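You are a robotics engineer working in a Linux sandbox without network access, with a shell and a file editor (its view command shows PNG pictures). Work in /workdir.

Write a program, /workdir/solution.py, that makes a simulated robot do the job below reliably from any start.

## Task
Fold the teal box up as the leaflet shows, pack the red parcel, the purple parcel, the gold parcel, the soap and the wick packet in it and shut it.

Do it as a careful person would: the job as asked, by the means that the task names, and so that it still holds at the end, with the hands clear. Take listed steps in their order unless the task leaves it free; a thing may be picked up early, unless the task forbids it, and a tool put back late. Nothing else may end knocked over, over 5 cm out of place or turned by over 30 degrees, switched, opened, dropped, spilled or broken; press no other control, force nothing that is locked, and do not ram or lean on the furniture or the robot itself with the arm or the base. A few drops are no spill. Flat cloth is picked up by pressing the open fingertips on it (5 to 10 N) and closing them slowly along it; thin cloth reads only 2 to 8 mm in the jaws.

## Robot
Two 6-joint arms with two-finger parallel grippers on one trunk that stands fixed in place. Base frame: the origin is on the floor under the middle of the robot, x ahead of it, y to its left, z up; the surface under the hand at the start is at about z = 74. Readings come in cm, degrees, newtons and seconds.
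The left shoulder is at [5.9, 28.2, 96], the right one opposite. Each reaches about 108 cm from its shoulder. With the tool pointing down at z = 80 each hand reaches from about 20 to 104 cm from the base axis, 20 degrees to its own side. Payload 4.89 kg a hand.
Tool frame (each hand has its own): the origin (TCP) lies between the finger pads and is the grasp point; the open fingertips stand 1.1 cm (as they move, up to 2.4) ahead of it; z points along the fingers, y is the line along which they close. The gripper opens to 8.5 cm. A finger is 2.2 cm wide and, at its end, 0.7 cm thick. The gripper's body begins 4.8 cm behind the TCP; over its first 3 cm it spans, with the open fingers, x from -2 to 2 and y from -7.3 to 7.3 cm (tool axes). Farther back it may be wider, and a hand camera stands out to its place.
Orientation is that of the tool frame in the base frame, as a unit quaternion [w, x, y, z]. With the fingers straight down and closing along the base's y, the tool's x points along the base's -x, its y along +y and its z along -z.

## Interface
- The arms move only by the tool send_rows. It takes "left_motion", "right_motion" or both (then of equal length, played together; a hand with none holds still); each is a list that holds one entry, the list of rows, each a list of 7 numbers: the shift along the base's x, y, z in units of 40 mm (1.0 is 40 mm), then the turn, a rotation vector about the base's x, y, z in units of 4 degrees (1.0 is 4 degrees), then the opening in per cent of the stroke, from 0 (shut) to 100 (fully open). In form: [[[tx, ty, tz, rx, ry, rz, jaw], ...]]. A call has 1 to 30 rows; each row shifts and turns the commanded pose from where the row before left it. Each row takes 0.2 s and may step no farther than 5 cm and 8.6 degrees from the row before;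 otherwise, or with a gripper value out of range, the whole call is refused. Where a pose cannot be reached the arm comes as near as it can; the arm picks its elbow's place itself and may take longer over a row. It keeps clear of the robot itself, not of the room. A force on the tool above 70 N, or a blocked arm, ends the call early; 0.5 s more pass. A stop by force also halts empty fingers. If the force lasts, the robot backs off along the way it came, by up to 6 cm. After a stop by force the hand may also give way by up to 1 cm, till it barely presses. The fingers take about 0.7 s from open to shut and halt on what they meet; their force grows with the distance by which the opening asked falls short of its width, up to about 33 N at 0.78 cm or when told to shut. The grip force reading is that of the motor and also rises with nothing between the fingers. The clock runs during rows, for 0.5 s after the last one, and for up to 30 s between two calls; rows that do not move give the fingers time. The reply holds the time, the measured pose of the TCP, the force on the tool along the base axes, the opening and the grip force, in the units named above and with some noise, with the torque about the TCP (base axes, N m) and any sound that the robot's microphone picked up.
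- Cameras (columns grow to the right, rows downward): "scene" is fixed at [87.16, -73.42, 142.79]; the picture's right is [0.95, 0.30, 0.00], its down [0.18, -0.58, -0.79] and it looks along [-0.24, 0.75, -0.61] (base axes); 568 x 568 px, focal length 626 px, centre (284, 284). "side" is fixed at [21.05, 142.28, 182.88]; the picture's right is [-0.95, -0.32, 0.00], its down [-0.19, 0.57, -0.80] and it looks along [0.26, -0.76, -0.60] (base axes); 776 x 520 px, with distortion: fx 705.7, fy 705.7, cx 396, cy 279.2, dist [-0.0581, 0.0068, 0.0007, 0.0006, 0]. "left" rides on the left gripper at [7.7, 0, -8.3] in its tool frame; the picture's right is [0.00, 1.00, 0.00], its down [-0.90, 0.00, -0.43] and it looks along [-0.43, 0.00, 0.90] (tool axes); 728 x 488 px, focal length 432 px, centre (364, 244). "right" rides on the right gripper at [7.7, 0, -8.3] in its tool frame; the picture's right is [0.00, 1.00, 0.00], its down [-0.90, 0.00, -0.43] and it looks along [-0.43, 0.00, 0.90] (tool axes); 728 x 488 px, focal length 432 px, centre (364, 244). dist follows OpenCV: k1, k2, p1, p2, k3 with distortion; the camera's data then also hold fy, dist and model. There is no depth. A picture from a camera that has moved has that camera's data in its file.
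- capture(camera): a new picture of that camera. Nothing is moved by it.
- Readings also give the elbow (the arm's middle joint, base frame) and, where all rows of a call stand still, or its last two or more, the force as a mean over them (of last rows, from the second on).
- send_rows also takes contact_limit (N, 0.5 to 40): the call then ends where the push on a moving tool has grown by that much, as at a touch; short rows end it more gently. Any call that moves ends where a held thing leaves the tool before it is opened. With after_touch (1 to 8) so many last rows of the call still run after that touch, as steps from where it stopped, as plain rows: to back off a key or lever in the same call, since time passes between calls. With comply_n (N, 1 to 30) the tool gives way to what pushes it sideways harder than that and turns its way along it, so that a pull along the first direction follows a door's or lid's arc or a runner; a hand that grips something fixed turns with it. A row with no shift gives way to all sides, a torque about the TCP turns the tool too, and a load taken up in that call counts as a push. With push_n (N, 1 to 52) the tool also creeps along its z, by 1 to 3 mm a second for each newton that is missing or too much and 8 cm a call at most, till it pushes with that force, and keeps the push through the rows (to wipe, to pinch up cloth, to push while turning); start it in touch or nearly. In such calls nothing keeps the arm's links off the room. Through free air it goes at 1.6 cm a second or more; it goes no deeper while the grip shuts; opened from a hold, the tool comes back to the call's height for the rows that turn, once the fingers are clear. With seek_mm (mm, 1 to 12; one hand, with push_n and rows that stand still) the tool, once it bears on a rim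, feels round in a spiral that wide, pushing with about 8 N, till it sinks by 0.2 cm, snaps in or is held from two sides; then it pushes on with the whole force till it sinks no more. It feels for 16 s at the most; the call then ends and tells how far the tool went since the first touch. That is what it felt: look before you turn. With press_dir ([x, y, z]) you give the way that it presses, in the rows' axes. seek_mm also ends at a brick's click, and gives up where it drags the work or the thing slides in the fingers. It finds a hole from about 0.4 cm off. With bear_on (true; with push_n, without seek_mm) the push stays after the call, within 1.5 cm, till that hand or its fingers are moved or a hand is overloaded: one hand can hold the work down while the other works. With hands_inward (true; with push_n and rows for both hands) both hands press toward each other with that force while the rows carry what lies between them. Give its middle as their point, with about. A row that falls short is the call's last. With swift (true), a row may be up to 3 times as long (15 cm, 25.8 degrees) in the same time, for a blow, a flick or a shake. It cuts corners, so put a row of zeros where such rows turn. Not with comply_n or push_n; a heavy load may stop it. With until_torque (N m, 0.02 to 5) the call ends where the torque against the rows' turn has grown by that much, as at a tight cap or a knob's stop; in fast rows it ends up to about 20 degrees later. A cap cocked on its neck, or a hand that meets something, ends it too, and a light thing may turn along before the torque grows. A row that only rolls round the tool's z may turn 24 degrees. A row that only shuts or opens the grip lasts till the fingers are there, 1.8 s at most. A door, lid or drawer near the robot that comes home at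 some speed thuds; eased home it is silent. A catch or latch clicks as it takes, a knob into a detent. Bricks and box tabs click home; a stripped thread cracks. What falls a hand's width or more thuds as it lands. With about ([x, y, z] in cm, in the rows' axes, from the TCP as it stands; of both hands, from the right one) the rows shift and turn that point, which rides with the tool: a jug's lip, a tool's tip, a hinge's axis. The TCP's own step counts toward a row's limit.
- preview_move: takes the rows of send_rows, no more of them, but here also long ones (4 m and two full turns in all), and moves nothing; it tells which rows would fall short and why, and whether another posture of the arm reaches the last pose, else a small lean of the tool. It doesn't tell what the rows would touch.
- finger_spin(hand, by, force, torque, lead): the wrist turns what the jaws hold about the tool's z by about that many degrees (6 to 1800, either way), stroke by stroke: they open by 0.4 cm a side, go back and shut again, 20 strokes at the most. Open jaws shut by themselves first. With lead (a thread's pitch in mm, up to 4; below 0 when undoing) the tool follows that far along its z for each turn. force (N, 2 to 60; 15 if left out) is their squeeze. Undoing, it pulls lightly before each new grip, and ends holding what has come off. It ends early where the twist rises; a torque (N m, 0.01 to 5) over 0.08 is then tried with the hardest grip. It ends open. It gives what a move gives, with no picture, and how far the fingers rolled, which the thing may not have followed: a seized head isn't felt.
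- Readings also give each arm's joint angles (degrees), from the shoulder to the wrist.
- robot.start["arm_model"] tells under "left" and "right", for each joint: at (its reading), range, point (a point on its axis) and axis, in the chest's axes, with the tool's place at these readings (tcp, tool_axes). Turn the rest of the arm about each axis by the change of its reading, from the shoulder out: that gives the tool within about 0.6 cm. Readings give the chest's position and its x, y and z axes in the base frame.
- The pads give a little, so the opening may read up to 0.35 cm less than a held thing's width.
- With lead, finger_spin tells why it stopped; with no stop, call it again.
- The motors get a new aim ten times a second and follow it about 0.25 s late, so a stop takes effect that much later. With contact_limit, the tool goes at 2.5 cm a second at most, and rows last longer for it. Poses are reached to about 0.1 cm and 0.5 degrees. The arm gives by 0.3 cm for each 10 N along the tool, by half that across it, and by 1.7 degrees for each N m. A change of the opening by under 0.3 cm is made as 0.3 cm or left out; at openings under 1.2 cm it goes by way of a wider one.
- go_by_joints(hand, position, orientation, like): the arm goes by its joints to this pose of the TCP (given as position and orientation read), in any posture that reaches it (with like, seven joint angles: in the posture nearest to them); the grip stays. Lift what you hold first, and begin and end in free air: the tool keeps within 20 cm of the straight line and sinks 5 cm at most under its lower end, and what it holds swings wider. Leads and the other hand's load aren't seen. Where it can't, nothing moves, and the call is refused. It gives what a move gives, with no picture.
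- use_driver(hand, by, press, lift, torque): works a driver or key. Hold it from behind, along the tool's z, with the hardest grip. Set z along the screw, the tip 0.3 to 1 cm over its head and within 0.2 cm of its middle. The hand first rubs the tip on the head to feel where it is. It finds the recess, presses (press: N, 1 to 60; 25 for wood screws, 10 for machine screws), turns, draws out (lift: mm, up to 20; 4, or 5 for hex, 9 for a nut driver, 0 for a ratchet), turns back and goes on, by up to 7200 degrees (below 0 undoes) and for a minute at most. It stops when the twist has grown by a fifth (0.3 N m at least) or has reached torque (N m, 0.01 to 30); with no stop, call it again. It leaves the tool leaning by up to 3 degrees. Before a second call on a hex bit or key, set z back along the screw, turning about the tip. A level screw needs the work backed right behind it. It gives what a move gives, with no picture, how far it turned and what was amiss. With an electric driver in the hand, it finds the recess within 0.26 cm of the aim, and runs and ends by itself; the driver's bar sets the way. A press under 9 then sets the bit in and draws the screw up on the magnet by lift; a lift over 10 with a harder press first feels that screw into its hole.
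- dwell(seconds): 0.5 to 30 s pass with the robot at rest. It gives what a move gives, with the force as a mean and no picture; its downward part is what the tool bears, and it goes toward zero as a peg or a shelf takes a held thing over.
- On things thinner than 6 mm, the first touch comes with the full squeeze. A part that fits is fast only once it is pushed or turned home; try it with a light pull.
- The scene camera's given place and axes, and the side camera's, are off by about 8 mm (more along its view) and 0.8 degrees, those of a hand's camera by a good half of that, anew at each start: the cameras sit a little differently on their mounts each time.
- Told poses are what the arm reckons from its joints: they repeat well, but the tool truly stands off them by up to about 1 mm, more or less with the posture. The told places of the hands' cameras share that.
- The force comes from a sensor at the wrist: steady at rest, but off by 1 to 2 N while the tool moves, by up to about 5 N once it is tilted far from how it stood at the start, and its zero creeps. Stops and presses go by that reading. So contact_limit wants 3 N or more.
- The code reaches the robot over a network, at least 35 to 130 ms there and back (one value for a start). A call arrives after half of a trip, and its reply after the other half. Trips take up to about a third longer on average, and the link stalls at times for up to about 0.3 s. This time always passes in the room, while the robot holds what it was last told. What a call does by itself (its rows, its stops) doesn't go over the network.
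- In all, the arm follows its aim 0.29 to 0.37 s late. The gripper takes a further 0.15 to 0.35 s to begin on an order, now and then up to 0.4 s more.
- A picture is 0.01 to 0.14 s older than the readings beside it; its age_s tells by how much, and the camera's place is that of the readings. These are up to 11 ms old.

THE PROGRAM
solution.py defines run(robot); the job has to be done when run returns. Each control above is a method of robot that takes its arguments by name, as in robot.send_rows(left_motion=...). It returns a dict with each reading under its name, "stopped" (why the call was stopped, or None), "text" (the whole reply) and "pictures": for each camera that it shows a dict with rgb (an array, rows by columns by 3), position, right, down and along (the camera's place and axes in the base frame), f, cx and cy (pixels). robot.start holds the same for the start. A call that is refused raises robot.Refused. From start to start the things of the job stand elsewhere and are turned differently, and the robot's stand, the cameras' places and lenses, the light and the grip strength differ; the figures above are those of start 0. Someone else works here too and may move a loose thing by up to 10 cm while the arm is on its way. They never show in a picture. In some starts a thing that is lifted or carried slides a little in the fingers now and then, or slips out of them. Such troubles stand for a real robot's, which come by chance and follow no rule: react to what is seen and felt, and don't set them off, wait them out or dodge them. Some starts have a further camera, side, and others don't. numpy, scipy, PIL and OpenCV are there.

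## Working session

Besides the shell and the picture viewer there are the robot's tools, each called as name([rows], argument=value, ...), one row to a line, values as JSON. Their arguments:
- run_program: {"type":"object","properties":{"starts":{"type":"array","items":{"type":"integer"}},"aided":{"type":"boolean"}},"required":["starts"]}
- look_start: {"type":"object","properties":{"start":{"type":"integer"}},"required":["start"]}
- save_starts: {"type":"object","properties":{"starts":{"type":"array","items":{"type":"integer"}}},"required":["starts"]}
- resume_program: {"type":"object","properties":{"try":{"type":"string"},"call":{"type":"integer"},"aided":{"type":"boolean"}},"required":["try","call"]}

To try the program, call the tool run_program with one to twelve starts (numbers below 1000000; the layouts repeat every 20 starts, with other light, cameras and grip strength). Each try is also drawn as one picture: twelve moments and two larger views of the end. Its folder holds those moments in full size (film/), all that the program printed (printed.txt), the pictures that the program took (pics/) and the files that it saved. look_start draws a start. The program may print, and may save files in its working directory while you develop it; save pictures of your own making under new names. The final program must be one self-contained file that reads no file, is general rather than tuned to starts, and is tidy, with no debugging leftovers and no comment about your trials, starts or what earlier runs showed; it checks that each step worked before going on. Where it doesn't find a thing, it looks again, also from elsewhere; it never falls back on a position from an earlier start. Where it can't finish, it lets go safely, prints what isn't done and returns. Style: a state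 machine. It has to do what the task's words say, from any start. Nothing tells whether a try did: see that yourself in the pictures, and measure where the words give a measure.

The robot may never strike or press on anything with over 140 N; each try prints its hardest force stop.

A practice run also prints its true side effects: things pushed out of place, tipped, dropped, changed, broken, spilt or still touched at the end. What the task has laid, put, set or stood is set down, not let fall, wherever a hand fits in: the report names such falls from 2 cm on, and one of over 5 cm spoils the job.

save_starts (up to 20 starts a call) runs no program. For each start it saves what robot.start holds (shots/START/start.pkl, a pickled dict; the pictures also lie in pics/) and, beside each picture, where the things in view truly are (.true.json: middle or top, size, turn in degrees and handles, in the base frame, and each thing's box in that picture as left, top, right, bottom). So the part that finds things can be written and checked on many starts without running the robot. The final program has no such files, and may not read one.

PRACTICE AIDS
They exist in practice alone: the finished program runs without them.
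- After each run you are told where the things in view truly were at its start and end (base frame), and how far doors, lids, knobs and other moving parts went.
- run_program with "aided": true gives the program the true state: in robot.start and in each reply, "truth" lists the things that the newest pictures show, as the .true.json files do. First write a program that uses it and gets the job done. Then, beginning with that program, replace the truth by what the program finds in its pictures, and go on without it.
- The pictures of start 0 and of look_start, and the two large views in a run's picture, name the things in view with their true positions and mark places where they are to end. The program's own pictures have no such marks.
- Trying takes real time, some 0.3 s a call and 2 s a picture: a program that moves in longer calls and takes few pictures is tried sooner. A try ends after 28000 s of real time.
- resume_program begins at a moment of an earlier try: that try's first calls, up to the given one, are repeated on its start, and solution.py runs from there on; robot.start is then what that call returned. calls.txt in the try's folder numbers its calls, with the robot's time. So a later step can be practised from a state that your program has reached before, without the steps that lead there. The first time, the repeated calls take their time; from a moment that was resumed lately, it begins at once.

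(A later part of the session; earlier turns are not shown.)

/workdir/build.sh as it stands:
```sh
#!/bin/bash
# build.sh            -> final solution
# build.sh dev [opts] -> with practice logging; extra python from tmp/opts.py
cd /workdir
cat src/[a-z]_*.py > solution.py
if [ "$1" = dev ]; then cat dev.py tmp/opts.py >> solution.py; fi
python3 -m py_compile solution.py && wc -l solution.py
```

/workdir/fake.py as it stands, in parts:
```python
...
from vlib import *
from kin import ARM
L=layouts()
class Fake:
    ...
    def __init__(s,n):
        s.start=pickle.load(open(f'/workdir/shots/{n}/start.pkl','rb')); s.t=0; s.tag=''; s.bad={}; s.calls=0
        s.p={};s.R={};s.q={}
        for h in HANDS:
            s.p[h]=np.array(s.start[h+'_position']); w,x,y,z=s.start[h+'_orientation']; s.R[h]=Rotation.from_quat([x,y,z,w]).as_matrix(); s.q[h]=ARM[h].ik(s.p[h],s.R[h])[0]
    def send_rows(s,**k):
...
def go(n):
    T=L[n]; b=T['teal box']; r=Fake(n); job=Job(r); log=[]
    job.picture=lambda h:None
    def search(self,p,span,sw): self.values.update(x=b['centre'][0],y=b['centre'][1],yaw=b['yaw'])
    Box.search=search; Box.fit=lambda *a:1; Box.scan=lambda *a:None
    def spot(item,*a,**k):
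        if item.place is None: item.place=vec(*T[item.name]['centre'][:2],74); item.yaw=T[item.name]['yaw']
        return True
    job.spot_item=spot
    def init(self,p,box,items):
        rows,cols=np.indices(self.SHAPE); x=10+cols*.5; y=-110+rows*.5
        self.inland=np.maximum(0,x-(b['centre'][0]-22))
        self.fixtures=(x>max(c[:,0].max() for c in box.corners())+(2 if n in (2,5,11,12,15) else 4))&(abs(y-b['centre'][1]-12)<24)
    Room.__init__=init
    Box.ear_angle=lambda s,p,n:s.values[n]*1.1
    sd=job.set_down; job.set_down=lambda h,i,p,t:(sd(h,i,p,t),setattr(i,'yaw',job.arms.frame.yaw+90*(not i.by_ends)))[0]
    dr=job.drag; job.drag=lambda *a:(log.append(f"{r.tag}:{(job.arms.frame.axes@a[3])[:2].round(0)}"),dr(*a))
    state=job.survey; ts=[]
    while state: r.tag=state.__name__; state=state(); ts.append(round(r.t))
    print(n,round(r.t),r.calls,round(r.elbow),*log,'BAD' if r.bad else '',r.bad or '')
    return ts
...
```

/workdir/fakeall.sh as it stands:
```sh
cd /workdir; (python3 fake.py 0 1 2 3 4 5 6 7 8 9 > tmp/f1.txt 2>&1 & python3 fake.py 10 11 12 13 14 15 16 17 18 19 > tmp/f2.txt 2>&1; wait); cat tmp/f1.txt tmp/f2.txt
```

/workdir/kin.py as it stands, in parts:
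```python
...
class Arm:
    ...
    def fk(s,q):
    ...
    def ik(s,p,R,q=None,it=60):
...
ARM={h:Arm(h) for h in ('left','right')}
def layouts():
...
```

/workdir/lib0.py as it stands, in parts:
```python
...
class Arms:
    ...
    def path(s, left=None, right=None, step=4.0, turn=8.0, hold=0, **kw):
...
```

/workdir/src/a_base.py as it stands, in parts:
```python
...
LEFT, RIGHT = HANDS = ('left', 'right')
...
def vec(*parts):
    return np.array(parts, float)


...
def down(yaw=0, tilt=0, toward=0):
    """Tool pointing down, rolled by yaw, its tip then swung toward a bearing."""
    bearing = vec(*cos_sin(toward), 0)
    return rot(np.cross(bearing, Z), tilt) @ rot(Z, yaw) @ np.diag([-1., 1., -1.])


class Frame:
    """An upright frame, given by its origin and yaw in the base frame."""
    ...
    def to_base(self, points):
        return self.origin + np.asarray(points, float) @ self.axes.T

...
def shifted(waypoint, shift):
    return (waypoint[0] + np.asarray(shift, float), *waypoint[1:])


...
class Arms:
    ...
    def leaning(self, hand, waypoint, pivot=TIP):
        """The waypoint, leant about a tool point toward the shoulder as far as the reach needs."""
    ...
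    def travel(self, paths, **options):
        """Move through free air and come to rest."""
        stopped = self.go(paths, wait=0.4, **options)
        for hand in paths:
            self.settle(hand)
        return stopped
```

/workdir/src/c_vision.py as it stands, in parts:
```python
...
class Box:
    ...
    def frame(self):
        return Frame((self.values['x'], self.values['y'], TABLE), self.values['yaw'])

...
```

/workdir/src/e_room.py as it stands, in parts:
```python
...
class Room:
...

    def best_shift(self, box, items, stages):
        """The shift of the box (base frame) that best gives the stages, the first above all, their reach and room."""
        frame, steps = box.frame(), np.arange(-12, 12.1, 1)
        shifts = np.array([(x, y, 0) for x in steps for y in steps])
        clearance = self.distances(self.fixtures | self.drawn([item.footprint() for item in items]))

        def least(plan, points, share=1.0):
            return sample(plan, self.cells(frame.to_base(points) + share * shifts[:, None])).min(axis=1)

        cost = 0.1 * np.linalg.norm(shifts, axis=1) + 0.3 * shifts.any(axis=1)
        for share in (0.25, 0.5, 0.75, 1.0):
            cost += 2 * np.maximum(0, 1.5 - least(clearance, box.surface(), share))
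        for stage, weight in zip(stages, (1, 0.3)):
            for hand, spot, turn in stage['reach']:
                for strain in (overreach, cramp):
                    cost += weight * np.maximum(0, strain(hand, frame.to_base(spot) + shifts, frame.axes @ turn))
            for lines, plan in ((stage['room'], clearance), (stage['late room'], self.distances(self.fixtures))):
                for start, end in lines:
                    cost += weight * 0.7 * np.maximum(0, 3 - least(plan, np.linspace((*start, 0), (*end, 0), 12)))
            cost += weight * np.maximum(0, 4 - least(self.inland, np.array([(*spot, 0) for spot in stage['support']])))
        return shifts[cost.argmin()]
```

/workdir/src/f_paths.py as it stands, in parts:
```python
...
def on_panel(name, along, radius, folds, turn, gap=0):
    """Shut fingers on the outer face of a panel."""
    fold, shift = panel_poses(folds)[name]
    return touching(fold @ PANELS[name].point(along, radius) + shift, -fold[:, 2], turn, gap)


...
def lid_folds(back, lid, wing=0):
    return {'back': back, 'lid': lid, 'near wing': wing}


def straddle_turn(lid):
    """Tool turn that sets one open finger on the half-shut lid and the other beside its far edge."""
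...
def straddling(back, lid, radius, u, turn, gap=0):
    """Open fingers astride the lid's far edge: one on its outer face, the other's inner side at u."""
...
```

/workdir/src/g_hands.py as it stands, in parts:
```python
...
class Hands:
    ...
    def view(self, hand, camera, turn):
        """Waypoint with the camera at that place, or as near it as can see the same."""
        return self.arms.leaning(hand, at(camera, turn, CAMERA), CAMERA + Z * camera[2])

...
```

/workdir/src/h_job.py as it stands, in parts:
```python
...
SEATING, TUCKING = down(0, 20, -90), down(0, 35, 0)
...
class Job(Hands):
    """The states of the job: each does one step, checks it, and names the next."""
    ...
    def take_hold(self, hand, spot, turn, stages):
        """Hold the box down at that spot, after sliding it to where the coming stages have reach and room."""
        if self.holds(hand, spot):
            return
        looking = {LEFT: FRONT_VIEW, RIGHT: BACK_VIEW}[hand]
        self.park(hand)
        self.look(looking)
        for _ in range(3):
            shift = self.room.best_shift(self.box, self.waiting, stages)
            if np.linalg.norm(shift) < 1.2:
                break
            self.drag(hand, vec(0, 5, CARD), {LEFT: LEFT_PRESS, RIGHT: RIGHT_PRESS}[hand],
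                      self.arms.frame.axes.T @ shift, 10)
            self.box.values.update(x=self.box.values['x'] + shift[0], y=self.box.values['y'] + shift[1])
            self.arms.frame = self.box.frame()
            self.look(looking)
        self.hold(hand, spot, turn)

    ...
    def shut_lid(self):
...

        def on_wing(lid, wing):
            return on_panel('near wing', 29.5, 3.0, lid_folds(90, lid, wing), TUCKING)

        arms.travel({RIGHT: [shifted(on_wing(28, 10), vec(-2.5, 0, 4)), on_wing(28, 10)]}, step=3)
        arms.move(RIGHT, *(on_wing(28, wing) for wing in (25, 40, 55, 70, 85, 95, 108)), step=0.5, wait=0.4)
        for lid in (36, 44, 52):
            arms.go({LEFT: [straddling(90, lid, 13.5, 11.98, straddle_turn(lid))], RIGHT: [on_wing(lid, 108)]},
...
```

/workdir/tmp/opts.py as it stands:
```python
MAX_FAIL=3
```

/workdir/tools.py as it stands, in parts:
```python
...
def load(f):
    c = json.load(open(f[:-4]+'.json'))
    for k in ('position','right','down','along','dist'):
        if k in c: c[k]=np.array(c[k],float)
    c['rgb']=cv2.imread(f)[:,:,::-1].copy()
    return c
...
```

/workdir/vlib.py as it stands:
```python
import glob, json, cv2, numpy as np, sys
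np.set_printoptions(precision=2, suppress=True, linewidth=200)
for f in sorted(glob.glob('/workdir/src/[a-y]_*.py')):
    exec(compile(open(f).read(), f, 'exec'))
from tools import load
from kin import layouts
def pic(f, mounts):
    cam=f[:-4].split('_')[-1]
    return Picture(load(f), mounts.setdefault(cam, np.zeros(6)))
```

View /workdir/start0/pics/000_side.png

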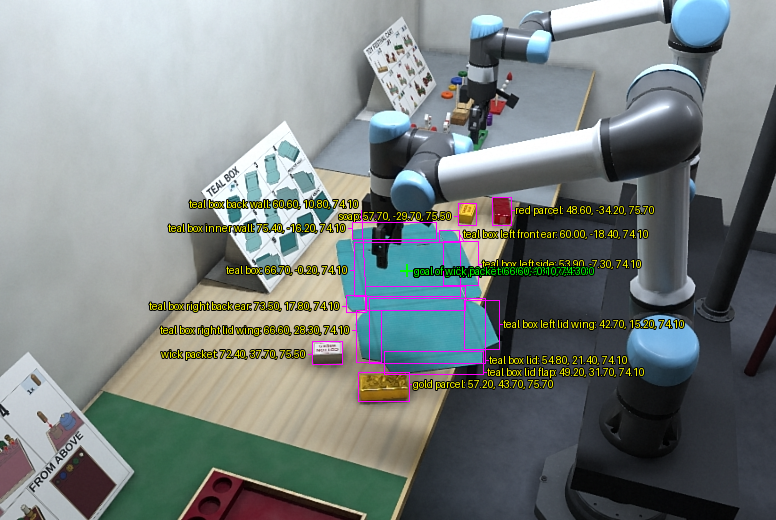

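```bash
cd /workdir; cat >> kin.py <<'E'
def capsules(h,q):
    p,R,J,P,A=ARM[h].fk(q); z=R[:,2]
    out=(P[3]-P[4]); out/=np.linalg.norm(out); w3=p-24.2*z; a=(w3-P[4])/10
    return {'upper':(P[1],P[2]-13.1*out,5),'elbow':(P[2]-2*out,P[2]-14*out,5.5),'fore':(P[2],P[3],3.8),'w1':(P[3]+2*out,P[3]-12*out,4),
            'w2':(P[4]-a,P[4]+11*a,4),'w3':(w3-2*z,p-10*z,4),'jaw':(p-6.5*z-4*R[:,1],p-6.5*z+4*R[:,1],2.2),'fing':(p-5*z,p+1.4*z,1.0),'cam':(p+R@[7.7,0,-8.3],p+R@[8.7,0,-10.3],2.5)}
T_=np.linspace(0,1,14)[:,None]
def clearance(ql,qr):
    a,b=capsules('left',ql),capsules('right',qr)
    pa=np.vstack([s+(e-s)*T_ for s,e,r in a.values()]); ra=np.repeat([r for s,e,r in a.values()],14)
    S=np.array([s for s,e,r in b.values()]); E=np.array([e for s,e,r in b.values()]); rb=np.array([r for s,e,r in b.values()])
    d=E-S; t=np.clip(np.einsum('ijk,jk->ij',pa[:,None]-S,d)/(d*d).sum(1),0,1)
    D=np.linalg.norm(pa[:,None]-S-t[...,None]*d,axis=2)-ra[:,None]-rb
    i,j=np.unravel_index(D.argmin(),D.shape)
    return D.min(),list(a)[i//14]+'/'+list(b)[j]
E
python3 - <<'E'
p='/workdir/fake.py'; s=open(p).read()
s=s.replace("from kin import ARM","from kin import ARM,clearance\nimport os,traceback\nLIM=float(os.environ.get('LIM',4))")
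s=s.replace("        for h in HANDS:\n            x,y,z,w=","""            c,pair=clearance(s.q['left'],s.q['right'])
            if c<LIM:
                key=[f.lineno for f in traceback.extract_stack() if f.filename.endswith('h_job.py')][0]
                if c<s.near.get((s.tag,key),(99,))[0]: s.near[s.tag,key]=(round(float(c),1),pair)
        for h in HANDS:
            x,y,z,w=""")
s=s.replace("s.bad={};","s.bad={}; s.near={};")
s=s.replace("r.bad or '')","r.bad or '',*(f'{k[0][:9]}:{k[1]} {v[0]} {v[1]};' for k,v in r.near.items()))")
open(p,'w').write(s)
E
time bash fakeall.sh
```

```text
0 663 234 157 fold_sides:[-4. -1.]   fold_side:161 2.1 jaw/cam; fold_fron:183 0.5 jaw/jaw; fold_fron:185 -0.9 jaw/jaw; fold_fron:190 -0.6 jaw/jaw; fold_fron:191 2.6 jaw/w3; fold_fron:192 2.7 jaw/w3; fold_fron:196 -0.6 jaw/jaw; fold_fron:198 0.1 jaw/jaw; fold_back:216 3.3 w2/w2; fold_lid_:324 -0.5 cam/jaw;
1 659 228 145   fold_side:161 2.1 jaw/cam; fold_fron:183 0.5 jaw/jaw; fold_fron:185 -0.9 jaw/jaw; fold_fron:190 -0.6 jaw/jaw; fold_fron:191 2.6 jaw/w3; fold_fron:192 2.7 jaw/w3; fold_fron:196 -0.6 jaw/jaw; fold_fron:198 0.1 jaw/jaw; fold_back:216 3.5 jaw/jaw; fold_lid_:324 -0.5 cam/jaw;
2 669 234 149 fold_sides:[-11.  -1.]   fold_side:161 2.1 jaw/cam; fold_fron:183 0.5 jaw/jaw; fold_fron:185 -0.9 jaw/jaw; fold_fron:190 -0.6 jaw/jaw; fold_fron:191 2.6 jaw/w3; fold_fron:192 2.7 jaw/w3; fold_fron:196 -0.6 jaw/jaw; fold_fron:198 0.1 jaw/jaw; fold_back:216 2.8 w2/w2; fold_lid_:324 -0.5 cam/jaw;
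3 662 234 154 fold_sides:[-1.  2.]   fold_side:161 2.1 jaw/cam; fold_fron:183 0.5 jaw/jaw; fold_fron:185 -0.9 jaw/jaw; fold_fron:190 -0.6 jaw/jaw; fold_fron:191 2.6 jaw/w3; fold_fron:192 2.7 jaw/w3; fold_fron:196 -0.6 jaw/jaw; fold_fron:198 0.1 jaw/jaw; fold_back:216 3.5 jaw/jaw; fold_lid_:324 -0.5 cam/jaw;
4 664 234 145 fold_sides:[-3.  2.]   fold_side:161 2.1 jaw/cam; fold_fron:183 0.5 jaw/jaw; fold_fron:185 -0.9 jaw/jaw; fold_fron:190 -0.6 jaw/jaw; fold_fron:191 2.6 jaw/w3; fold_fron:192 2.7 jaw/w3; fold_fron:196 -0.6 jaw/jaw; fold_fron:198 0.1 jaw/jaw; fold_back:216 3.5 jaw/jaw; fold_lid_:324 -0.5 cam/jaw;
5 669 234 153 fold_sides:[-10.   4.]   fold_side:161 2.1 jaw/cam; fold_fron:183 0.5 jaw/jaw; fold_fron:185 -0.9 jaw/jaw; fold_fron:190 -0.6 jaw/jaw; fold_fron:191 2.6 jaw/w3; fold_fron:192 2.7 jaw/w3; fold_fron:196 -0.6 jaw/jaw; fold_fron:198 0.1 jaw/jaw; fold_back:216 3.5 jaw/jaw; fold_lid_:324 -0.5 cam/jaw;
6 673 234 152 fold_sides:[-0.  9.]   fold_side:161 2.1 jaw/cam; fold_fron:183 0.5 jaw/jaw; fold_fron:185 -0.9 jaw/jaw; fold_fron:190 -0.6 jaw/jaw; fold_fron:191 2.6 jaw/w3; fold_fron:192 2.7 jaw/w3; fold_fron:196 -0.6 jaw/jaw; fold_fron:198 0.1 jaw/jaw; fold_back:216 3.5 jaw/jaw; fold_lid_:324 -0.5 cam/jaw;
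7 680 240 153 fold_sides:[1. 2.] fold_back_ears:[ 3. -9.]   fold_side:161 2.1 jaw/cam; fold_fron:183 0.5 jaw/jaw; fold_fron:185 -0.9 jaw/jaw; fold_fron:190 -0.6 jaw/jaw; fold_fron:191 2.6 jaw/w3; fold_fron:192 2.7 jaw/w3; fold_fron:196 -0.6 jaw/jaw; fold_fron:198 0.1 jaw/jaw; fold_back:216 1.6 w2/w2; fold_lid_:324 -0.5 cam/jaw;
8 656 228 141   fold_side:161 2.1 jaw/cam; fold_fron:183 0.5 jaw/jaw; fold_fron:185 -0.9 jaw/jaw; fold_fron:190 -0.6 jaw/jaw; fold_fron:191 2.6 jaw/w3; fold_fron:192 2.7 jaw/w3; fold_fron:196 -0.6 jaw/jaw; fold_fron:198 0.1 jaw/jaw; fold_back:216 3.5 jaw/jaw; fold_lid_:324 -0.5 cam/jaw;
9 658 228 146   fold_side:161 2.1 jaw/cam; fold_fron:183 0.5 jaw/jaw; fold_fron:185 -0.9 jaw/jaw; fold_fron:190 -0.6 jaw/jaw; fold_fron:191 2.6 jaw/w3; fold_fron:192 2.7 jaw/w3; fold_fron:196 -0.6 jaw/jaw; fold_fron:198 0.1 jaw/jaw; fold_back:216 3.5 jaw/jaw; fold_lid_:324 -0.5 cam/jaw;
[10, 93, 140, 186, 197, 261, 296, 317, 342, 366, 388, 412, 435, 530, 582, 658]
10 667 234 138 fold_sides:[-6. -3.]   fold_side:161 2.1 jaw/cam; fold_fron:183 0.5 jaw/jaw; fold_fron:185 -0.9 jaw/jaw; fold_fron:190 -0.6 jaw/jaw; fold_fron:191 2.6 jaw/w3; fold_fron:192 2.7 jaw/w3; fold_fron:196 -0.6 jaw/jaw; fold_fron:198 0.1 jaw/jaw; fold_back:216 3.5 jaw/jaw; fold_lid_:324 -0.5 cam/jaw;
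11 665 234 129 fold_sides:[-4. -1.]   fold_side:161 2.1 jaw/cam; fold_fron:183 0.5 jaw/jaw; fold_fron:185 -0.9 jaw/jaw; fold_fron:190 -0.6 jaw/jaw; fold_fron:191 2.6 jaw/w3; fold_fron:192 2.7 jaw/w3; fold_fron:196 -0.6 jaw/jaw; fold_fron:198 0.1 jaw/jaw; fold_back:216 3.5 jaw/jaw; fold_lid_:324 -0.5 cam/jaw; shut_lid:358 -2.8 elbow/w3; shut_lid:359 1.6 elbow/w3;
12 664 234 140 fold_sides:[-2. -1.]   fold_side:161 2.1 jaw/cam; fold_fron:183 0.5 jaw/jaw; fold_fron:185 -0.9 jaw/jaw; fold_fron:190 -0.6 jaw/jaw; fold_fron:191 2.6 jaw/w3; fold_fron:192 2.7 jaw/w3; fold_fron:196 -0.6 jaw/jaw; fold_fron:198 0.1 jaw/jaw; fold_back:216 3.5 jaw/jaw; fold_lid_:324 -0.5 cam/jaw;
13 655 228 143   fold_side:161 2.1 jaw/cam; fold_fron:183 0.5 jaw/jaw; fold_fron:185 -0.9 jaw/jaw; fold_fron:190 -0.6 jaw/jaw; fold_fron:191 2.6 jaw/w3; fold_fron:192 2.7 jaw/w3; fold_fron:196 -0.6 jaw/jaw; fold_fron:198 0.1 jaw/jaw; fold_back:216 3.5 jaw/jaw; fold_lid_:324 -0.5 cam/jaw;
14 658 228 148   fold_side:161 2.1 jaw/cam; fold_fron:183 0.5 jaw/jaw; fold_fron:185 -0.9 jaw/jaw; fold_fron:190 -0.6 jaw/jaw; fold_fron:191 2.6 jaw/w3; fold_fron:192 2.7 jaw/w3; fold_fron:196 -0.6 jaw/jaw; fold_fron:198 0.1 jaw/jaw; fold_back:216 3.5 jaw/jaw; fold_lid_:324 -0.5 cam/jaw;
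15 666 234 155 fold_back_ears:[-2. -3.]   fold_side:161 2.1 jaw/cam; fold_fron:183 0.5 jaw/jaw; fold_fron:185 -0.9 jaw/jaw; fold_fron:190 -0.6 jaw/jaw; fold_fron:191 2.6 jaw/w3; fold_fron:192 2.7 jaw/w3; fold_fron:196 -0.6 jaw/jaw; fold_fron:198 0.1 jaw/jaw; fold_back:216 3.5 jaw/jaw; fold_lid_:324 -0.5 cam/jaw;
16 666 234 160 fold_sides:[-0.  3.]   fold_side:161 2.1 jaw/cam; fold_fron:183 0.5 jaw/jaw; fold_fron:185 -0.9 jaw/jaw; fold_fron:190 -0.6 jaw/jaw; fold_fron:191 2.6 jaw/w3; fold_fron:192 2.7 jaw/w3; fold_fron:196 -0.6 jaw/jaw; fold_fron:198 0.1 jaw/jaw; fold_back:216 3.5 jaw/jaw; fold_lid_:324 -0.5 cam/jaw;
17 658 228 147   fold_side:161 2.1 jaw/cam; fold_fron:183 0.5 jaw/jaw; fold_fron:185 -0.9 jaw/jaw; fold_fron:190 -0.6 jaw/jaw; fold_fron:191 2.6 jaw/w3; fold_fron:192 2.7 jaw/w3; fold_fron:196 -0.6 jaw/jaw; fold_fron:198 0.1 jaw/jaw; fold_back:216 3.5 jaw/jaw; fold_lid_:324 -0.5 cam/jaw;
18 668 234 157 fold_back_ears:[3. 2.]   fold_side:161 2.1 jaw/cam; fold_fron:183 0.5 jaw/jaw; fold_fron:185 -0.9 jaw/jaw; fold_fron:190 -0.6 jaw/jaw; fold_fron:191 2.6 jaw/w3; fold_fron:192 2.7 jaw/w3; fold_fron:196 -0.6 jaw/jaw; fold_fron:198 0.1 jaw/jaw; fold_back:216 3.5 jaw/jaw; fold_lid_:324 -0.5 cam/jaw;
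19 652 228 149   fold_side:161 2.1 jaw/cam; fold_fron:183 0.5 jaw/jaw; fold_fron:185 -0.9 jaw/jaw; fold_fron:190 -0.6 jaw/jaw; fold_fron:191 2.6 jaw/w3; fold_fron:192 2.7 jaw/w3; fold_fron:196 -0.6 jaw/jaw; fold_fron:198 0.1 jaw/jaw; fold_back:216 2.1 w2/w2; fold_lid_:324 -0.5 cam/jaw;
[11, 94, 141, 188, 198, 263, 298, 319, 343, 362, 385, 407, 429, 524, 576, 652]
real	0m45.178s
user	1m28.591s
sys	0m0.299s
```

```bash
cd /workdir; cat > tmp/cl.py <<'E'
import sys; sys.path.insert(0,'/workdir')
from vlib import *
from kin import ARM,clearance
import pickle
class R: start=pickle.load(open('/workdir/shots/0/start.pkl','rb'))
job=Job(R); A=job.arms
def q(h,wp):
    p,t,_=A.leaning(h,wp); return ARM[h].ik(A.frame.to_base(p),A.frame.axes@t)
def on_wing(lid,wing): return on_panel('near wing',29.5,3.0,lid_folds(90,lid,wing),TUCKING)
cands={'view':(-29,-8,28,TUCKING),'v2':(-26,-22,34,down(35,30,35)),'v3':(-29,-8,23,down(0,45,0)),'v4':(-27,-14,26,down(15,35,15)),'v5':(-25,-17,26,down(25,35,25)),'front':(0,-19,28,down(90))}
print('            ',*[f'{k:>16}' for k in [*cands,'above','wing10','wing108','52/108']])
for x,y,yaw in [(69.6,4.2,-15.6),(69.8,3.4,-19),(72,8,-19),(66,8,-19),(62,-11,-18),(66,-2,-18),(61,1,4),(58,4,-10),(62,-22,16),(64,-2,28),(68,-7,8),(65,-17,-4),(70,-20,0)]:
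    A.frame=Frame((x,y,74),yaw)
    ql,_=q(LEFT,straddling(90,28,14,11.98,straddle_turn(28)))
    out=[]
    ws=[job.view(RIGHT,vec(*c[:3]),c[3]) for c in cands.values()]+[shifted(on_wing(28,10),vec(-2.5,0,4)),on_wing(28,10),on_wing(28,108)]
    for w in ws:
        qr,e=q(RIGHT,w); c,p=clearance(ql,qr); out.append(f'{c:.1f} {p} {np.degrees(qr[2]):.0f}'+('!' if e>0.1 else ''))
    ql,_=q(LEFT,straddling(90,52,13.5,11.98,straddle_turn(52))); qr,e=q(RIGHT,on_wing(52,108)); c,p=clearance(ql,qr); out.append(f'{c:.1f} {p}')
    print(f'{x:3.0f} {y:3.0f} {yaw:4.0f}',*[f'{o:>16}' for o in out])
E
python3 tmp/cl.py | sed 's/elbow/el/g; s/  */ /g'
```

```text
 view v2 v3 v4 v5 front above wing10 wing108 52/108
 70 4 -16 7.2 el/w2 106 22.2 el/jaw 119 8.4 el/w2 110 14.5 el/w2 116 18.5 el/w2 119 14.3 w3/w3 80 -3.0 el/w3 86 1.0 el/w3 87 5.4 el/w3 93 7.4 el/w3
 70 3 -19 5.0 el/w2 104 20.1 el/jaw 118 5.9 el/w2 108 12.3 el/w2 115 16.4 el/w2 119 14.3 w3/w3 81 -4.9 el/w3 84 -0.7 el/w3 85 3.6 el/w3 91 5.5 el/w3
 72 8 -19 2.2 el/w2 95 17.5 el/w3 111 3.1 el/w3 99 9.4 el/w2 107 13.5 el/w2 111 14.3 w3/w3 72 -6.1 el/w3 73 -1.7 el/w3 74 1.9 el/w3 81 4.0 el/w3
 66 8 -19 3.8 el/w3 100 18.0 el/w2 116 4.9 upper/w3 104 11.3 el/w2 112 15.0 el/w2 117 14.3 w3/w3 83 -2.5 upper/w3 79 2.2 upper/w3 80 5.7 el/w3 87 8.0 upper/w3
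 62 -11 -18 15.0 el/w2 129 28.8 el/jaw 137 15.7 el/w2 135 22.3 el/w2 139 26.3 el/w2 142 14.3 w3/w3 105 3.7 el/w3 114 6.1 el/w3 115 10.8 el/w3 120 12.0 el/w3
 66 -2 -18 9.4 el/w2 115 24.3 el/jaw 127 10.6 el/w2 120 16.8 el/w2 126 20.8 el/w2 129 14.3 w3/w3 92 -1.1 el/w3 97 2.5 el/w3 99 7.0 el/w3 104 8.8 el/w3
 61 1 4 24.7 el/w3 130 31.2 w3/fing 131 26.6 jaw/fing 136 27.3 jaw/fing 136 27.1 jaw/fing 136 14.3 w3/w3 91 14.5 el/w3 117 16.2 upper/w3 117 20.2 jaw/fing 120 22.2 w2/w3
 58 4 -10 14.5 el/w3 119 27.5 el/w2 130 14.8 upper/w3 124 21.8 el/w2 129 25.4 el/w2 133 14.3 w3/w3 97 3.9 upper/w3 102 6.9 upper/w3 103 11.7 upper/w3 109 14.0 upper/w3
 62 -22 16 26.7 jaw/fing 146 31.2 w3/fing 124 26.6 jaw/fing 156 27.3 jaw/fing 143 27.1 jaw/fing 138 14.3 w3/w3 99 23.0 jaw/fing 148 21.3 jaw/fing 149 20.2 jaw/fing 147 22.4 jaw/fing
 64 -2 28 26.7 jaw/fing 133 31.2 w3/fing 116 26.6 jaw/fing 141 27.3 jaw/fing 131 27.1 jaw/fing 127 14.3 w3/w3 80 23.0 jaw/fing 133 21.3 jaw/fing 132 20.2 jaw/fing 130 22.4 jaw/fing
 68 -7 8 26.7 jaw/fing 132 31.2 w3/fing 125 26.6 jaw/fing 139 27.3 jaw/fing 134 27.1 jaw/fing 133 14.3 w3/w3 84 19.1 el/w2 124 20.3 el/w3 124 20.2 jaw/fing 124 22.4 jaw/fing
 65 -17 -4 26.4 w2/jaw 140 31.2 w3/fing 134 26.6 jaw/fing 148 27.3 jaw/fing 144 27.1 jaw/fing 144 14.3 w3/w3 99 15.7 el/w2 130 16.7 el/w3 131 20.2 jaw/fing 133 21.3 el/w3
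 70 -20 0 26.6 jaw/fing 137 31.1 w3/fing 127 26.4 jaw/fing 145 27.2 jaw/fing 139 27.0 jaw/fing 137 14.4 w3/w3 90 20.0 el/w2 131 20.2 el/w3 130 19.9 jaw/fing 131 20.3 w2/jaw
```

```bash
cd /workdir; python3 - <<'E'
s=open('tmp/cl.py').read()
a=s.index('def on_wing')
s=s[:a]+'''
for x,y,yaw in [(69.6,4.2,-15.6),(69.8,3.4,-19),(72,8,-19),(66,8,-19),(62,-11,-18),(66,-2,-18),(61,1,4),(58,4,-10),(64,8,-5)]:
    A.frame=Frame((x,y,74),yaw)
    ql,_=q(LEFT,straddling(90,28,14,11.98,straddle_turn(28)))
    out=[]
    for T in (down(0,35,0),down(0,35,15),down(0,35,30),down(0,38,40),down(20,35,30),down(0,45,20)):
        def on_wing(lid,wing): return on_panel('near wing',29.5,3.0,lid_folds(90,lid,wing),T)
        cs=[]
        for w in (shifted(on_wing(28,10),vec(-3.5,0,0)),on_wing(28,10),on_wing(28,108)):
            qr,e=q(RIGHT,w); c,p=clearance(ql,qr); cs.append(c)
        out.append(np.round(cs).astype(int))
    print(f'{x:3.0f} {y:3.0f} {yaw:4.0f}',*out)
'''
open('tmp/cl2.py','w').write(s)
E
python3 tmp/cl2.py; python3 -c "
from kin import *
print([(i,*np.round(T['teal box']['centre'][:2]).astype(int).tolist(),int(T['teal box']['yaw'])) for i,T in enumerate(layouts())])"
```

```text
 70   4  -16 [-1  1  5] [2 3 8] [ 5  7 12] [ 8 10 15] [ 5  7 12] [ 5  6 11]
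 70   3  -19 [-3 -1  4] [0 1 6] [ 3  5 10] [ 6  8 13] [ 3  4 10] [2 4 8]
 72   8  -19 [-4 -2  2] [-3 -1  4] [0 2 7] [ 3  5 10] [0 2 7] [0 1 6]
 66   8  -19 [0 2 6] [1 3 7] [ 4  6 10] [ 7  8 13] [ 4  5 10] [2 4 9]
 62 -11  -18 [ 5  6 11] [ 9 10 14] [12 13 18] [15 16 20] [12 13 18] [11 12 17]
 66  -2  -18 [1 2 7] [ 4  5 10] [ 7  9 14] [10 12 17] [ 7  9 14] [ 7  8 13]
 61   1    4 [15 16 20] [19 20 20] [23 21 20] [24 21 20] [23 21 20] [22 21 20]
 58   4  -10 [ 5  7 12] [ 8 10 15] [12 14 19] [15 17 20] [12 14 19] [10 12 17]
 64   8   -5 [ 5  7 12] [ 9 10 15] [13 14 19] [16 17 20] [12 14 19] [11 12 17]
[(0, 67, 0, 29), (1, 65, -3, 1), (2, 78, -24, 10), (3, 65, -19, -3), (4, 71, -19, 7), (5, 72, -16, -17), (6, 59, -12, 5), (7, 59, -15, 19), (8, 68, -7, 9), (9, 61, 1, 6), (10, 74, -3, 16), (11, 74, 6, -15), (12, 69, 1, 5), (13, 68, -8, 5), (14, 65, -13, 9), (15, 66, -13, -11), (16, 61, -21, -9), (17, 62, -1, 7), (18, 58, -3, 26), (19, 64, -18, 20)]
```

```bash
cd /workdir; python3 - <<'E'
p='src/h_job.py'; s=open(p).read()
s=s.replace('''        def on_wing(lid, wing):
            return on_panel('near wing', 29.5, 3.0, lid_folds(90, lid, wing), TUCKING)

        arms.travel({RIGHT: [shifted(on_wing(28, 10), vec(-2.5, 0, 4)), on_wing(28, 10)]}, step=3)
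''','''        def on_wing(lid, wing):
            clear_of_left_elbow = down(0, 35, np.clip(-2 * arms.frame.yaw, 0, 35))
            return on_panel('near wing', 29.5, 3.0, lid_folds(90, lid, wing), clear_of_left_elbow)

        arms.travel({RIGHT: [shifted(on_wing(28, 10), vec(-3.5, 0, 1)), on_wing(28, 10)]}, step=3)
''')
s=s.replace('''        for _ in range(3):
            shift = self.room.best_shift(self.box, self.waiting, stages)
''','''        for least_gain in (0.3, 1.0, 1.0):
            shift = self.room.best_shift(self.box, self.waiting, stages, least_gain)
''')
open(p,'w').write(s)
p='src/e_room.py'; s=open(p).read()
s=s.replace("def best_shift(self, box, items, stages):","def best_shift(self, box, items, stages, least_gain):").replace("0.3 * shifts.any(axis=1)","least_gain * shifts.any(axis=1)")
open(p,'w').write(s)
p='fake.py'; s=open(p).read()
s=s.replace("if c<LIM:","if c<LIM and not any(k in pair for k in ('jaw/','/jaw','cam')):")
open(p,'w').write(s)
E
LIM=6 bash fakeall.sh; echo "MAX_FAIL=2" > tmp/opts.py; ./build.sh dev
```

```text
0 663 234 157 fold_sides:[-4. -1.]   fold_back:216 3.3 w2/w2;
1 659 228 145  
2 669 234 149 fold_sides:[-11.  -1.]   fold_back:216 2.8 w2/w2;
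3 662 234 155 fold_sides:[-1.  2.]  
4 664 234 145 fold_sides:[-3.  2.]  
5 669 234 160 fold_sides:[-10.   4.]  
6 673 234 152 fold_sides:[-0.  9.]  
7 680 240 153 fold_sides:[1. 2.] fold_back_ears:[ 3. -9.]   fold_back:216 1.6 w2/w2;
8 656 228 141  
9 658 228 146  
[10, 93, 140, 186, 197, 261, 296, 317, 342, 366, 388, 412, 435, 530, 582, 658]
10 667 234 138 fold_sides:[-6. -3.]  
11 665 234 137 fold_sides:[-4. -1.]   shut_lid:359 5.1 elbow/w3;
12 664 234 140 fold_sides:[-2. -1.]  
13 655 228 143  
14 658 228 148  
15 666 234 158 fold_back_ears:[-2. -3.]  
16 666 234 161 fold_sides:[-0.  3.]  
17 658 228 147  
18 668 234 157 fold_back_ears:[3. 2.]  
19 652 228 149   fold_back:216 2.1 w2/w2;
[11, 94, 141, 188, 198, 263, 298, 319, 343, 362, 385, 407, 429, 524, 576, 652]
1433 solution.py
```

```bash
cd /workdir; sed -i 's/np.clip(-2 \* arms.frame.yaw, 0, 35)/np.clip(arms.frame.origin[1] - 2 * arms.frame.yaw - 4, 0, 35)/' src/h_job.py; LIM=7 python3 fake.py 5 11 15 16; python3 -c "
from kin import *
print(np.degrees(ARM['left'].rng).round().tolist())"; ./build.sh dev
```

```text
5 669 234 158 fold_sides:[-10.   4.]  
11 665 234 137 fold_sides:[-4. -1.]   shut_lid:359 5.4 elbow/w3;
15 666 234 156 fold_back_ears:[-2. -3.]  
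16 666 234 160 fold_sides:[-0.  3.]  
[12, 104, 151, 197, 208, 272, 308, 328, 353, 375, 398, 420, 443, 538, 590, 666]
[[-170.0, 170.0], [-95.0, 112.0], [2.0, 164.0], [-66.0, 273.0], [-170.0, 170.0], [-175.0, 175.0]]
1433 solution.py
```

run_program(starts=[92,93,94,96,97,98,99,111], aided=true)

```text
start 92: the program ran to its end; ended at 806 s after 290 calls; force stops 0; side effects: none; picture: runs/058_start92/film.png
truly, at the start (base frame, cm): teal box middle [69.1, 0.7, 74.1], turned 5.0 degrees; red parcel middle [55.5, -41.0, 75.7], turned -162.0 degrees; teal box inside top [69.1, 0.8, 74.3], turned 5.0 degrees; purple parcel middle [78.3, -39.0, 75.7], turned 39.0 degrees; gold parcel middle [72.1, 55.5, 75.7], turned 20.0 degrees; soap middle [66.2, -27.3, 75.5], turned -39.0 degrees; wick packet middle [82.0, 44.7, 75.5], turned -23.0 degrees; teal box inner wall middle [70.8, -17.4, 74.1], turned to 0.0 degrees (shut 90.0, open 0.0); teal box wall top middle [70.6, -14.7, 74.1], turned to -0.0 degrees (shut 90.0, open 0.0); teal box lid flap middle [65.7, 36.9, 74.1], turned to 0.0 degrees (shut 90.0, open 0.0); teal box lid middle [66.8, 25.3, 74.1], turned to 0.0 degrees (shut 90.0, open 0.0); teal box front wall middle [70.3, -11.9, 74.1], turned to -0.0 degrees (shut 90.0, open 0.0); teal box left front ear middle [55.8, -13.4, 74.1], turned to 0.0 degrees (shut 90.0, open 0.0); teal box left lid wing middle [53.2, 24.3, 74.1], turned to 0.0 degrees (shut 90.0, open 0.0); teal box right lid wing middle [80.3, 26.9, 74.1], turned to 0.0 degrees (shut 90.0, open 0.0); teal box back wall middle [67.9, 13.2, 74.1], turned to -0.0 degrees (shut 90.0, open 0.0)
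truly, at the end (base frame, cm): teal box middle [66.6, -1.0, 74.1], turned 2.0 degrees; red parcel middle [73.7, -2.8, 76.0], turned -88.0 degrees; teal box inside top [66.6, -0.8, 74.3], turned 2.0 degrees; purple parcel middle [66.7, -3.0, 76.0], turned 92.0 degrees; gold parcel middle [59.7, -3.3, 76.0], turned 92.0 degrees; soap middle [70.9, 5.1, 75.8], turned 3.0 degrees; wick packet middle [61.9, 4.8, 75.8], turned 2.0 degrees; teal box wall top middle [67.0, -10.8, 79.1], turned to 85.3 degrees (shut 90.0, open 0.0); teal box left front ear middle [57.8, -11.2, 76.6], turned to 89.6 degrees (shut 90.0, open 0.0); teal box front wall middle [67.0, -11.2, 76.6], turned to 89.4 degrees (shut 90.0, open 0.0); teal box inner wall middle [67.0, -10.5, 76.7], turned to 93.8 degrees (shut 90.0, open 0.0); teal box lid flap middle [67.0, -9.7, 76.5], turned to 102.6 degrees (shut 90.0, open 0.0); teal box right front ear middle [76.2, -10.5, 76.6], turned to 89.6 degrees (shut 90.0, open 0.0); teal box lid middle [66.6, -0.6, 78.7], turned to 91.2 degrees (shut 90.0, open 0.0); teal box left lid wing middle [54.9, -1.3, 76.8], turned to 87.8 degrees (shut 90.0, open 0.0); teal box left side middle [54.5, -1.4, 76.6], turned to 89.6 degrees (shut 90.0, open 0.0)
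truly, parts that move: teal box inner wall turns from 90 (shut) to 0 (open) degrees: 0 at the start, 0 to 105.7 on the way, 93.8 at the end; teal box wall top turns from 90 (shut) to 0 (open) degrees: -0 at the start, -0 to 98.4 on the way, 85.3 at the end; teal box lid flap turns from 90 (shut) to 0 (open) degrees: 0 at the start, 0 to 172 on the way, 102.6 at the end; teal box lid turns from 90 (shut) to 0 (open) degrees: 0 at the start, -2.7 to 91.2 on the way, 91.2 at the end; teal box front wall turns from 90 (shut) to 0 (open) degrees: -0 at the start, -0 to 91.6 on the way, 89.4 at the end; teal box left front ear turns from 90 (shut) to 0 (open) degrees: 0 at the start, -41.1 to 152.2 on the way, 89.6 at the end; teal box left lid wing turns from 90 (shut) to 0 (open) degrees: 0 at the start, 0 to 91.3 on the way, 87.8 at the end; teal box right lid wing turns from 90 (shut) to 0 (open) degrees: 0 at the start, 0 to 169.9 on the way, 100.3 at the end
== survey #0 == fold_sides #9   drag left [-2.99  0.28  0.  ]
  look#25 r 66.0 0.6 5.1 q0.99 [2. 1.] err[-0.03  0.09] -0.1 t0 
  look#47 r 66.2 0.8 5.5 q0.99 [87. 90.] err[0.09 0.01] 0.5 t0 fside=87 nside=89
== fold_front_ears #47   ear 86  ear 90== fold_front_wall #61 == seat_front_wall #81     #85 ['heard: click, click']
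== fold_back_ears #86   ear 98  ear 98== raise_back_wall #107   look#109 l 66.3 1.1 5.7 q1.00 [-0.] err[ 0.05 -0.16] 0.3 t0 
  look#121 l 66.4 0.8 5.3 q0.98 [31.] err[0.05 0.06] -0.3 t0 back=31
== lay_lid_open #121   look#129 l 66.4 1.0 5.4 q1.00 [-0.] err[-0.01 -0.08] -0.4 t0 
== pack #129 grip True 11.7 == pack #144 grip True 12.3 == pack #158 grip True 10.7 == pack #172 grip True 16.6 == pack #186   spot#191 wick True [21.34 50.05] -28 err[-0.26 -0.31] -1 z75.5
grip True 11.4 == fold_lid_edges #202   look#211 l 66.3 1.0 5.3 q0.99 [ 0. -1. -2.] err[ 0.07 -0.08] -0.3 t0 flap=1
  look#240 l 66.4 0.9 5.3 q0.97 [101.  44. 104.] err[ 0.04 -0.16] -0.3 t0 fwing=100 nwing=40 flap=103
== bring_lid_up #240   look#250 l 66.4 0.8 5.2 q0.98 [0.] err[ 0.06 -0.14] -0.2 t0 
  look#262 l 66.3 0.3 4.6 q0.90 [36.] err[ 0.25 -0.11] 0.4 t0 
== shut_lid #262   look#271 r 66.5 0.0 4.6 q0.92 [91. 26.] err[-0.04  0.08] 0.4 t0 lid=26 back=91
  look#285 r 66.6 -1.0 2.1 q0.92 [90. 90.] err[-0.03  0.04] -0.1 t0 lid=91
  look#287 r 66.6 -1.0 1.9 q0.91 [91. 90.] err[0.02 0.04] 0.1 t0 nwing=88 lid=91
END t806 nwing=88 flap=103 lid=91 top=85 inner=94

start 93: the program ran to its end; ended at 836 s after 295 calls; force stops 0; side effects: none; picture: runs/058_start93/film.png
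truly, at the start (base frame, cm): teal box middle [68.2, -8.3, 74.1], turned 5.0 degrees; red parcel middle [52.5, -35.7, 75.7], turned -100.0 degrees; teal box inside top [68.1, -8.2, 74.3], turned 5.0 degrees; purple parcel middle [78.6, -38.7, 75.7], turned -29.0 degrees; gold parcel middle [55.1, 41.6, 75.7], turned 159.0 degrees; soap middle [67.1, -34.2, 75.5], turned 179.0 degrees; wick packet middle [70.5, 45.7, 75.5], turned 150.0 degrees; teal box left front ear middle [54.6, -22.2, 74.1], turned to 0.0 degrees (shut 90.0, open 0.0); teal box left side middle [53.6, -9.5, 74.1], turned to 0.0 degrees (shut 90.0, open 0.0); teal box front wall middle [69.2, -20.9, 74.1], turned to -0.0 degrees (shut 90.0, open 0.0); teal box wall top middle [69.4, -23.7, 74.1], turned to -0.0 degrees (shut 90.0, open 0.0); teal box inner wall middle [69.6, -26.4, 74.1], turned to 0.0 degrees (shut 90.0, open 0.0); teal box left lid wing middle [52.6, 15.6, 74.1], turned to 0.0 degrees (shut 90.0, open 0.0); teal box left back ear middle [52.6, 3.0, 74.1], turned to 0.0 degrees (shut 90.0, open 0.0); teal box lid middle [66.2, 16.3, 74.1], turned to 0.0 degrees (shut 90.0, open 0.0); teal box lid flap middle [65.3, 27.9, 74.1], turned to 0.0 degrees (shut 90.0, open 0.0)
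truly, at the end (base frame, cm): teal box middle [67.2, -10.0, 74.1], turned 1.0 degrees; red parcel middle [74.2, -12.0, 76.0], turned -89.0 degrees; teal box inside top [67.2, -9.9, 74.3], turned 1.0 degrees; purple parcel middle [67.1, -12.0, 76.0], turned -89.0 degrees; gold parcel middle [60.1, -12.1, 76.0], turned 91.0 degrees; soap middle [71.5, -4.0, 75.8], turned -178.0 degrees; wick packet middle [62.4, -4.4, 75.8], turned -179.0 degrees; teal box wall top middle [67.4, -19.9, 79.1], turned to 83.4 degrees (shut 90.0, open 0.0); teal box left front ear middle [58.2, -20.1, 76.6], turned to 89.6 degrees (shut 90.0, open 0.0); teal box front wall middle [67.4, -20.2, 76.6], turned to 89.5 degrees (shut 90.0, open 0.0); teal box inner wall middle [67.4, -19.5, 76.7], turned to 95.7 degrees (shut 90.0, open 0.0); teal box lid flap middle [67.4, -18.7, 76.5], turned to 102.2 degrees (shut 90.0, open 0.0); teal box right front ear middle [76.6, -19.6, 76.6], turned to 89.6 degrees (shut 90.0, open 0.0); teal box lid middle [67.2, -9.6, 78.7], turned to 91.1 degrees (shut 90.0, open 0.0); teal box left lid wing middle [55.4, -10.1, 76.8], turned to 87.8 degrees (shut 90.0, open 0.0); teal box left side middle [55.0, -10.3, 76.6], turned to 89.6 degrees (shut 90.0, open 0.0)
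truly, parts that move: teal box left front ear turns from 90 (shut) to 0 (open) degrees: 0 at the start, -39 to 150.6 on the way, 89.6 at the end; teal box left side turns from 90 (shut) to 0 (open) degrees: 0 at the start, 0 to 149.2 on the way, 89.6 at the end; teal box front wall turns from 90 (shut) to 0 (open) degrees: -0 at the start, -0 to 91.4 on the way, 89.5 at the end; teal box wall top turns from 90 (shut) to 0 (open) degrees: -0 at the start, -0 to 98.4 on the way, 83.4 at the end; teal box inner wall turns from 90 (shut) to 0 (open) degrees: 0 at the start, 0 to 107.9 on the way, 95.7 at the end; teal box left lid wing turns from 90 (shut) to 0 (open) degrees: 0 at the start, 0 to 92 on the way, 87.8 at the end; teal box left back ear turns from 90 (shut) to 0 (open) degrees: 0 at the start, -38.9 to 164.1 on the way, 96.8 at the end; teal box lid turns from 90 (shut) to 0 (open) degrees: 0 at the start, -2.7 to 91.1 on the way, 91.1 at the end
== survey #0 == fold_sides #9   drag left [-0.92  1.07  0.  ]
  look#25 r 67.5 -7.7 4.4 q1.00 [1. 2.] err[ 0.03 -0.01] 0.6 t0 
  look#47 r 67.8 -7.5 4.0 q0.99 [87. 90.] err[ 0.1  -0.04] -0.0 t0 fside=87 nside=89
== fold_front_ears #47   ear 89  ear 90== fold_front_wall #61 == seat_front_wall #80     #84 ['heard: click, click']
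== fold_back_ears #85   drag right [-1.07 -0.92  0.  ]
  ear 98  ear 98== raise_back_wall #113   look#115 l 67.1 -8.1 4.2 q0.99 [0.] err[ 0.04 -0.1 ] -0.2 t0 
  look#127 l 67.1 -8.3 3.9 q0.96 [32.] err[ 0.13 -0.02] 0.1 t0 back=32
== lay_lid_open #127   look#135 l 67.1 -8.2 3.9 q0.99 [0.] err[-0.01 -0.09] 0.1 t0 
== pack #135 grip True 6.7 == pack #150 grip True 6.9 == pack #164 grip True 5.8 == pack #178 grip True 18.0 == pack #192 grip True 6.7 == fold_lid_edges #206   look#215 l 67.1 -8.2 3.9 q1.00 [1. 0. 0.] err[ 0.02 -0.11] 0.1 t0 flap=1
  edge -0.33
  look#244 l 67.0 -8.5 3.6 q0.80 [ 96.  53. 104.] err[ 0.44 -0.13] -0.6 t0 fwing=100 nwing=40 flap=102
== bring_lid_up #244   look#254 l 67.2 -8.4 3.8 q0.96 [1.] err[ 0.11 -0.14] 0.2 t0 
  look#266 l 67.0 -8.8 3.0 q0.96 [36.] err[ 0.37 -0.11] -0.0 t0 
== shut_lid #266   look#275 r 67.2 -9.0 3.3 q0.90 [90. 27.] err[-0.01 -0.03] -0.3 t0 lid=27 back=91
  look#290 r 67.1 -10.0 1.4 q0.97 [90. 90.] err[0.09 0.01] -0.4 t0 lid=91
  look#292 r 67.1 -10.0 1.2 q0.97 [99. 90.] err[ 0.12 -0.  ] -0.2 t0 nwing=88 lid=91
END t836 nwing=88 flap=102 lid=91 top=83 inner=96

start 94: the program ran to its end; ended at 800 s after 283 calls; force stops 0; side effects: none; picture: runs/058_start94/film.png
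truly, at the start (base frame, cm): teal box middle [64.6, -12.9, 74.1], turned 9.0 degrees; red parcel middle [52.1, -44.9, 75.7], turned -174.0 degrees; teal box inside top [64.6, -12.7, 74.3], turned 9.0 degrees; purple parcel middle [64.1, -44.7, 75.7], turned 72.0 degrees; gold parcel middle [57.1, 40.6, 75.7], turned -111.0 degrees; soap middle [89.5, -38.7, 75.5], turned -51.0 degrees; wick packet middle [75.9, 31.4, 75.5], turned -142.0 degrees; teal box inner wall middle [67.6, -30.8, 74.1], turned to 0.0 degrees (shut 90.0, open 0.0); teal box wall top middle [67.1, -28.1, 74.1], turned to -0.0 degrees (shut 90.0, open 0.0); teal box lid middle [60.7, 11.5, 74.1], turned to 0.0 degrees (shut 90.0, open 0.0); teal box front wall middle [66.7, -25.3, 74.1], turned to -0.0 degrees (shut 90.0, open 0.0); teal box left lid wing middle [47.1, 9.7, 74.1], turned to 0.0 degrees (shut 90.0, open 0.0); teal box back wall middle [62.6, -0.4, 74.1], turned to -0.0 degrees (shut 90.0, open 0.0); teal box lid flap middle [58.8, 23.0, 74.1], turned to 0.0 degrees (shut 90.0, open 0.0); teal box left back ear middle [48.2, -2.8, 74.1], turned to 0.0 degrees (shut 90.0, open 0.0); teal box right front ear middle [81.1, -23.1, 74.1], turned to 0.0 degrees (shut 90.0, open 0.0)
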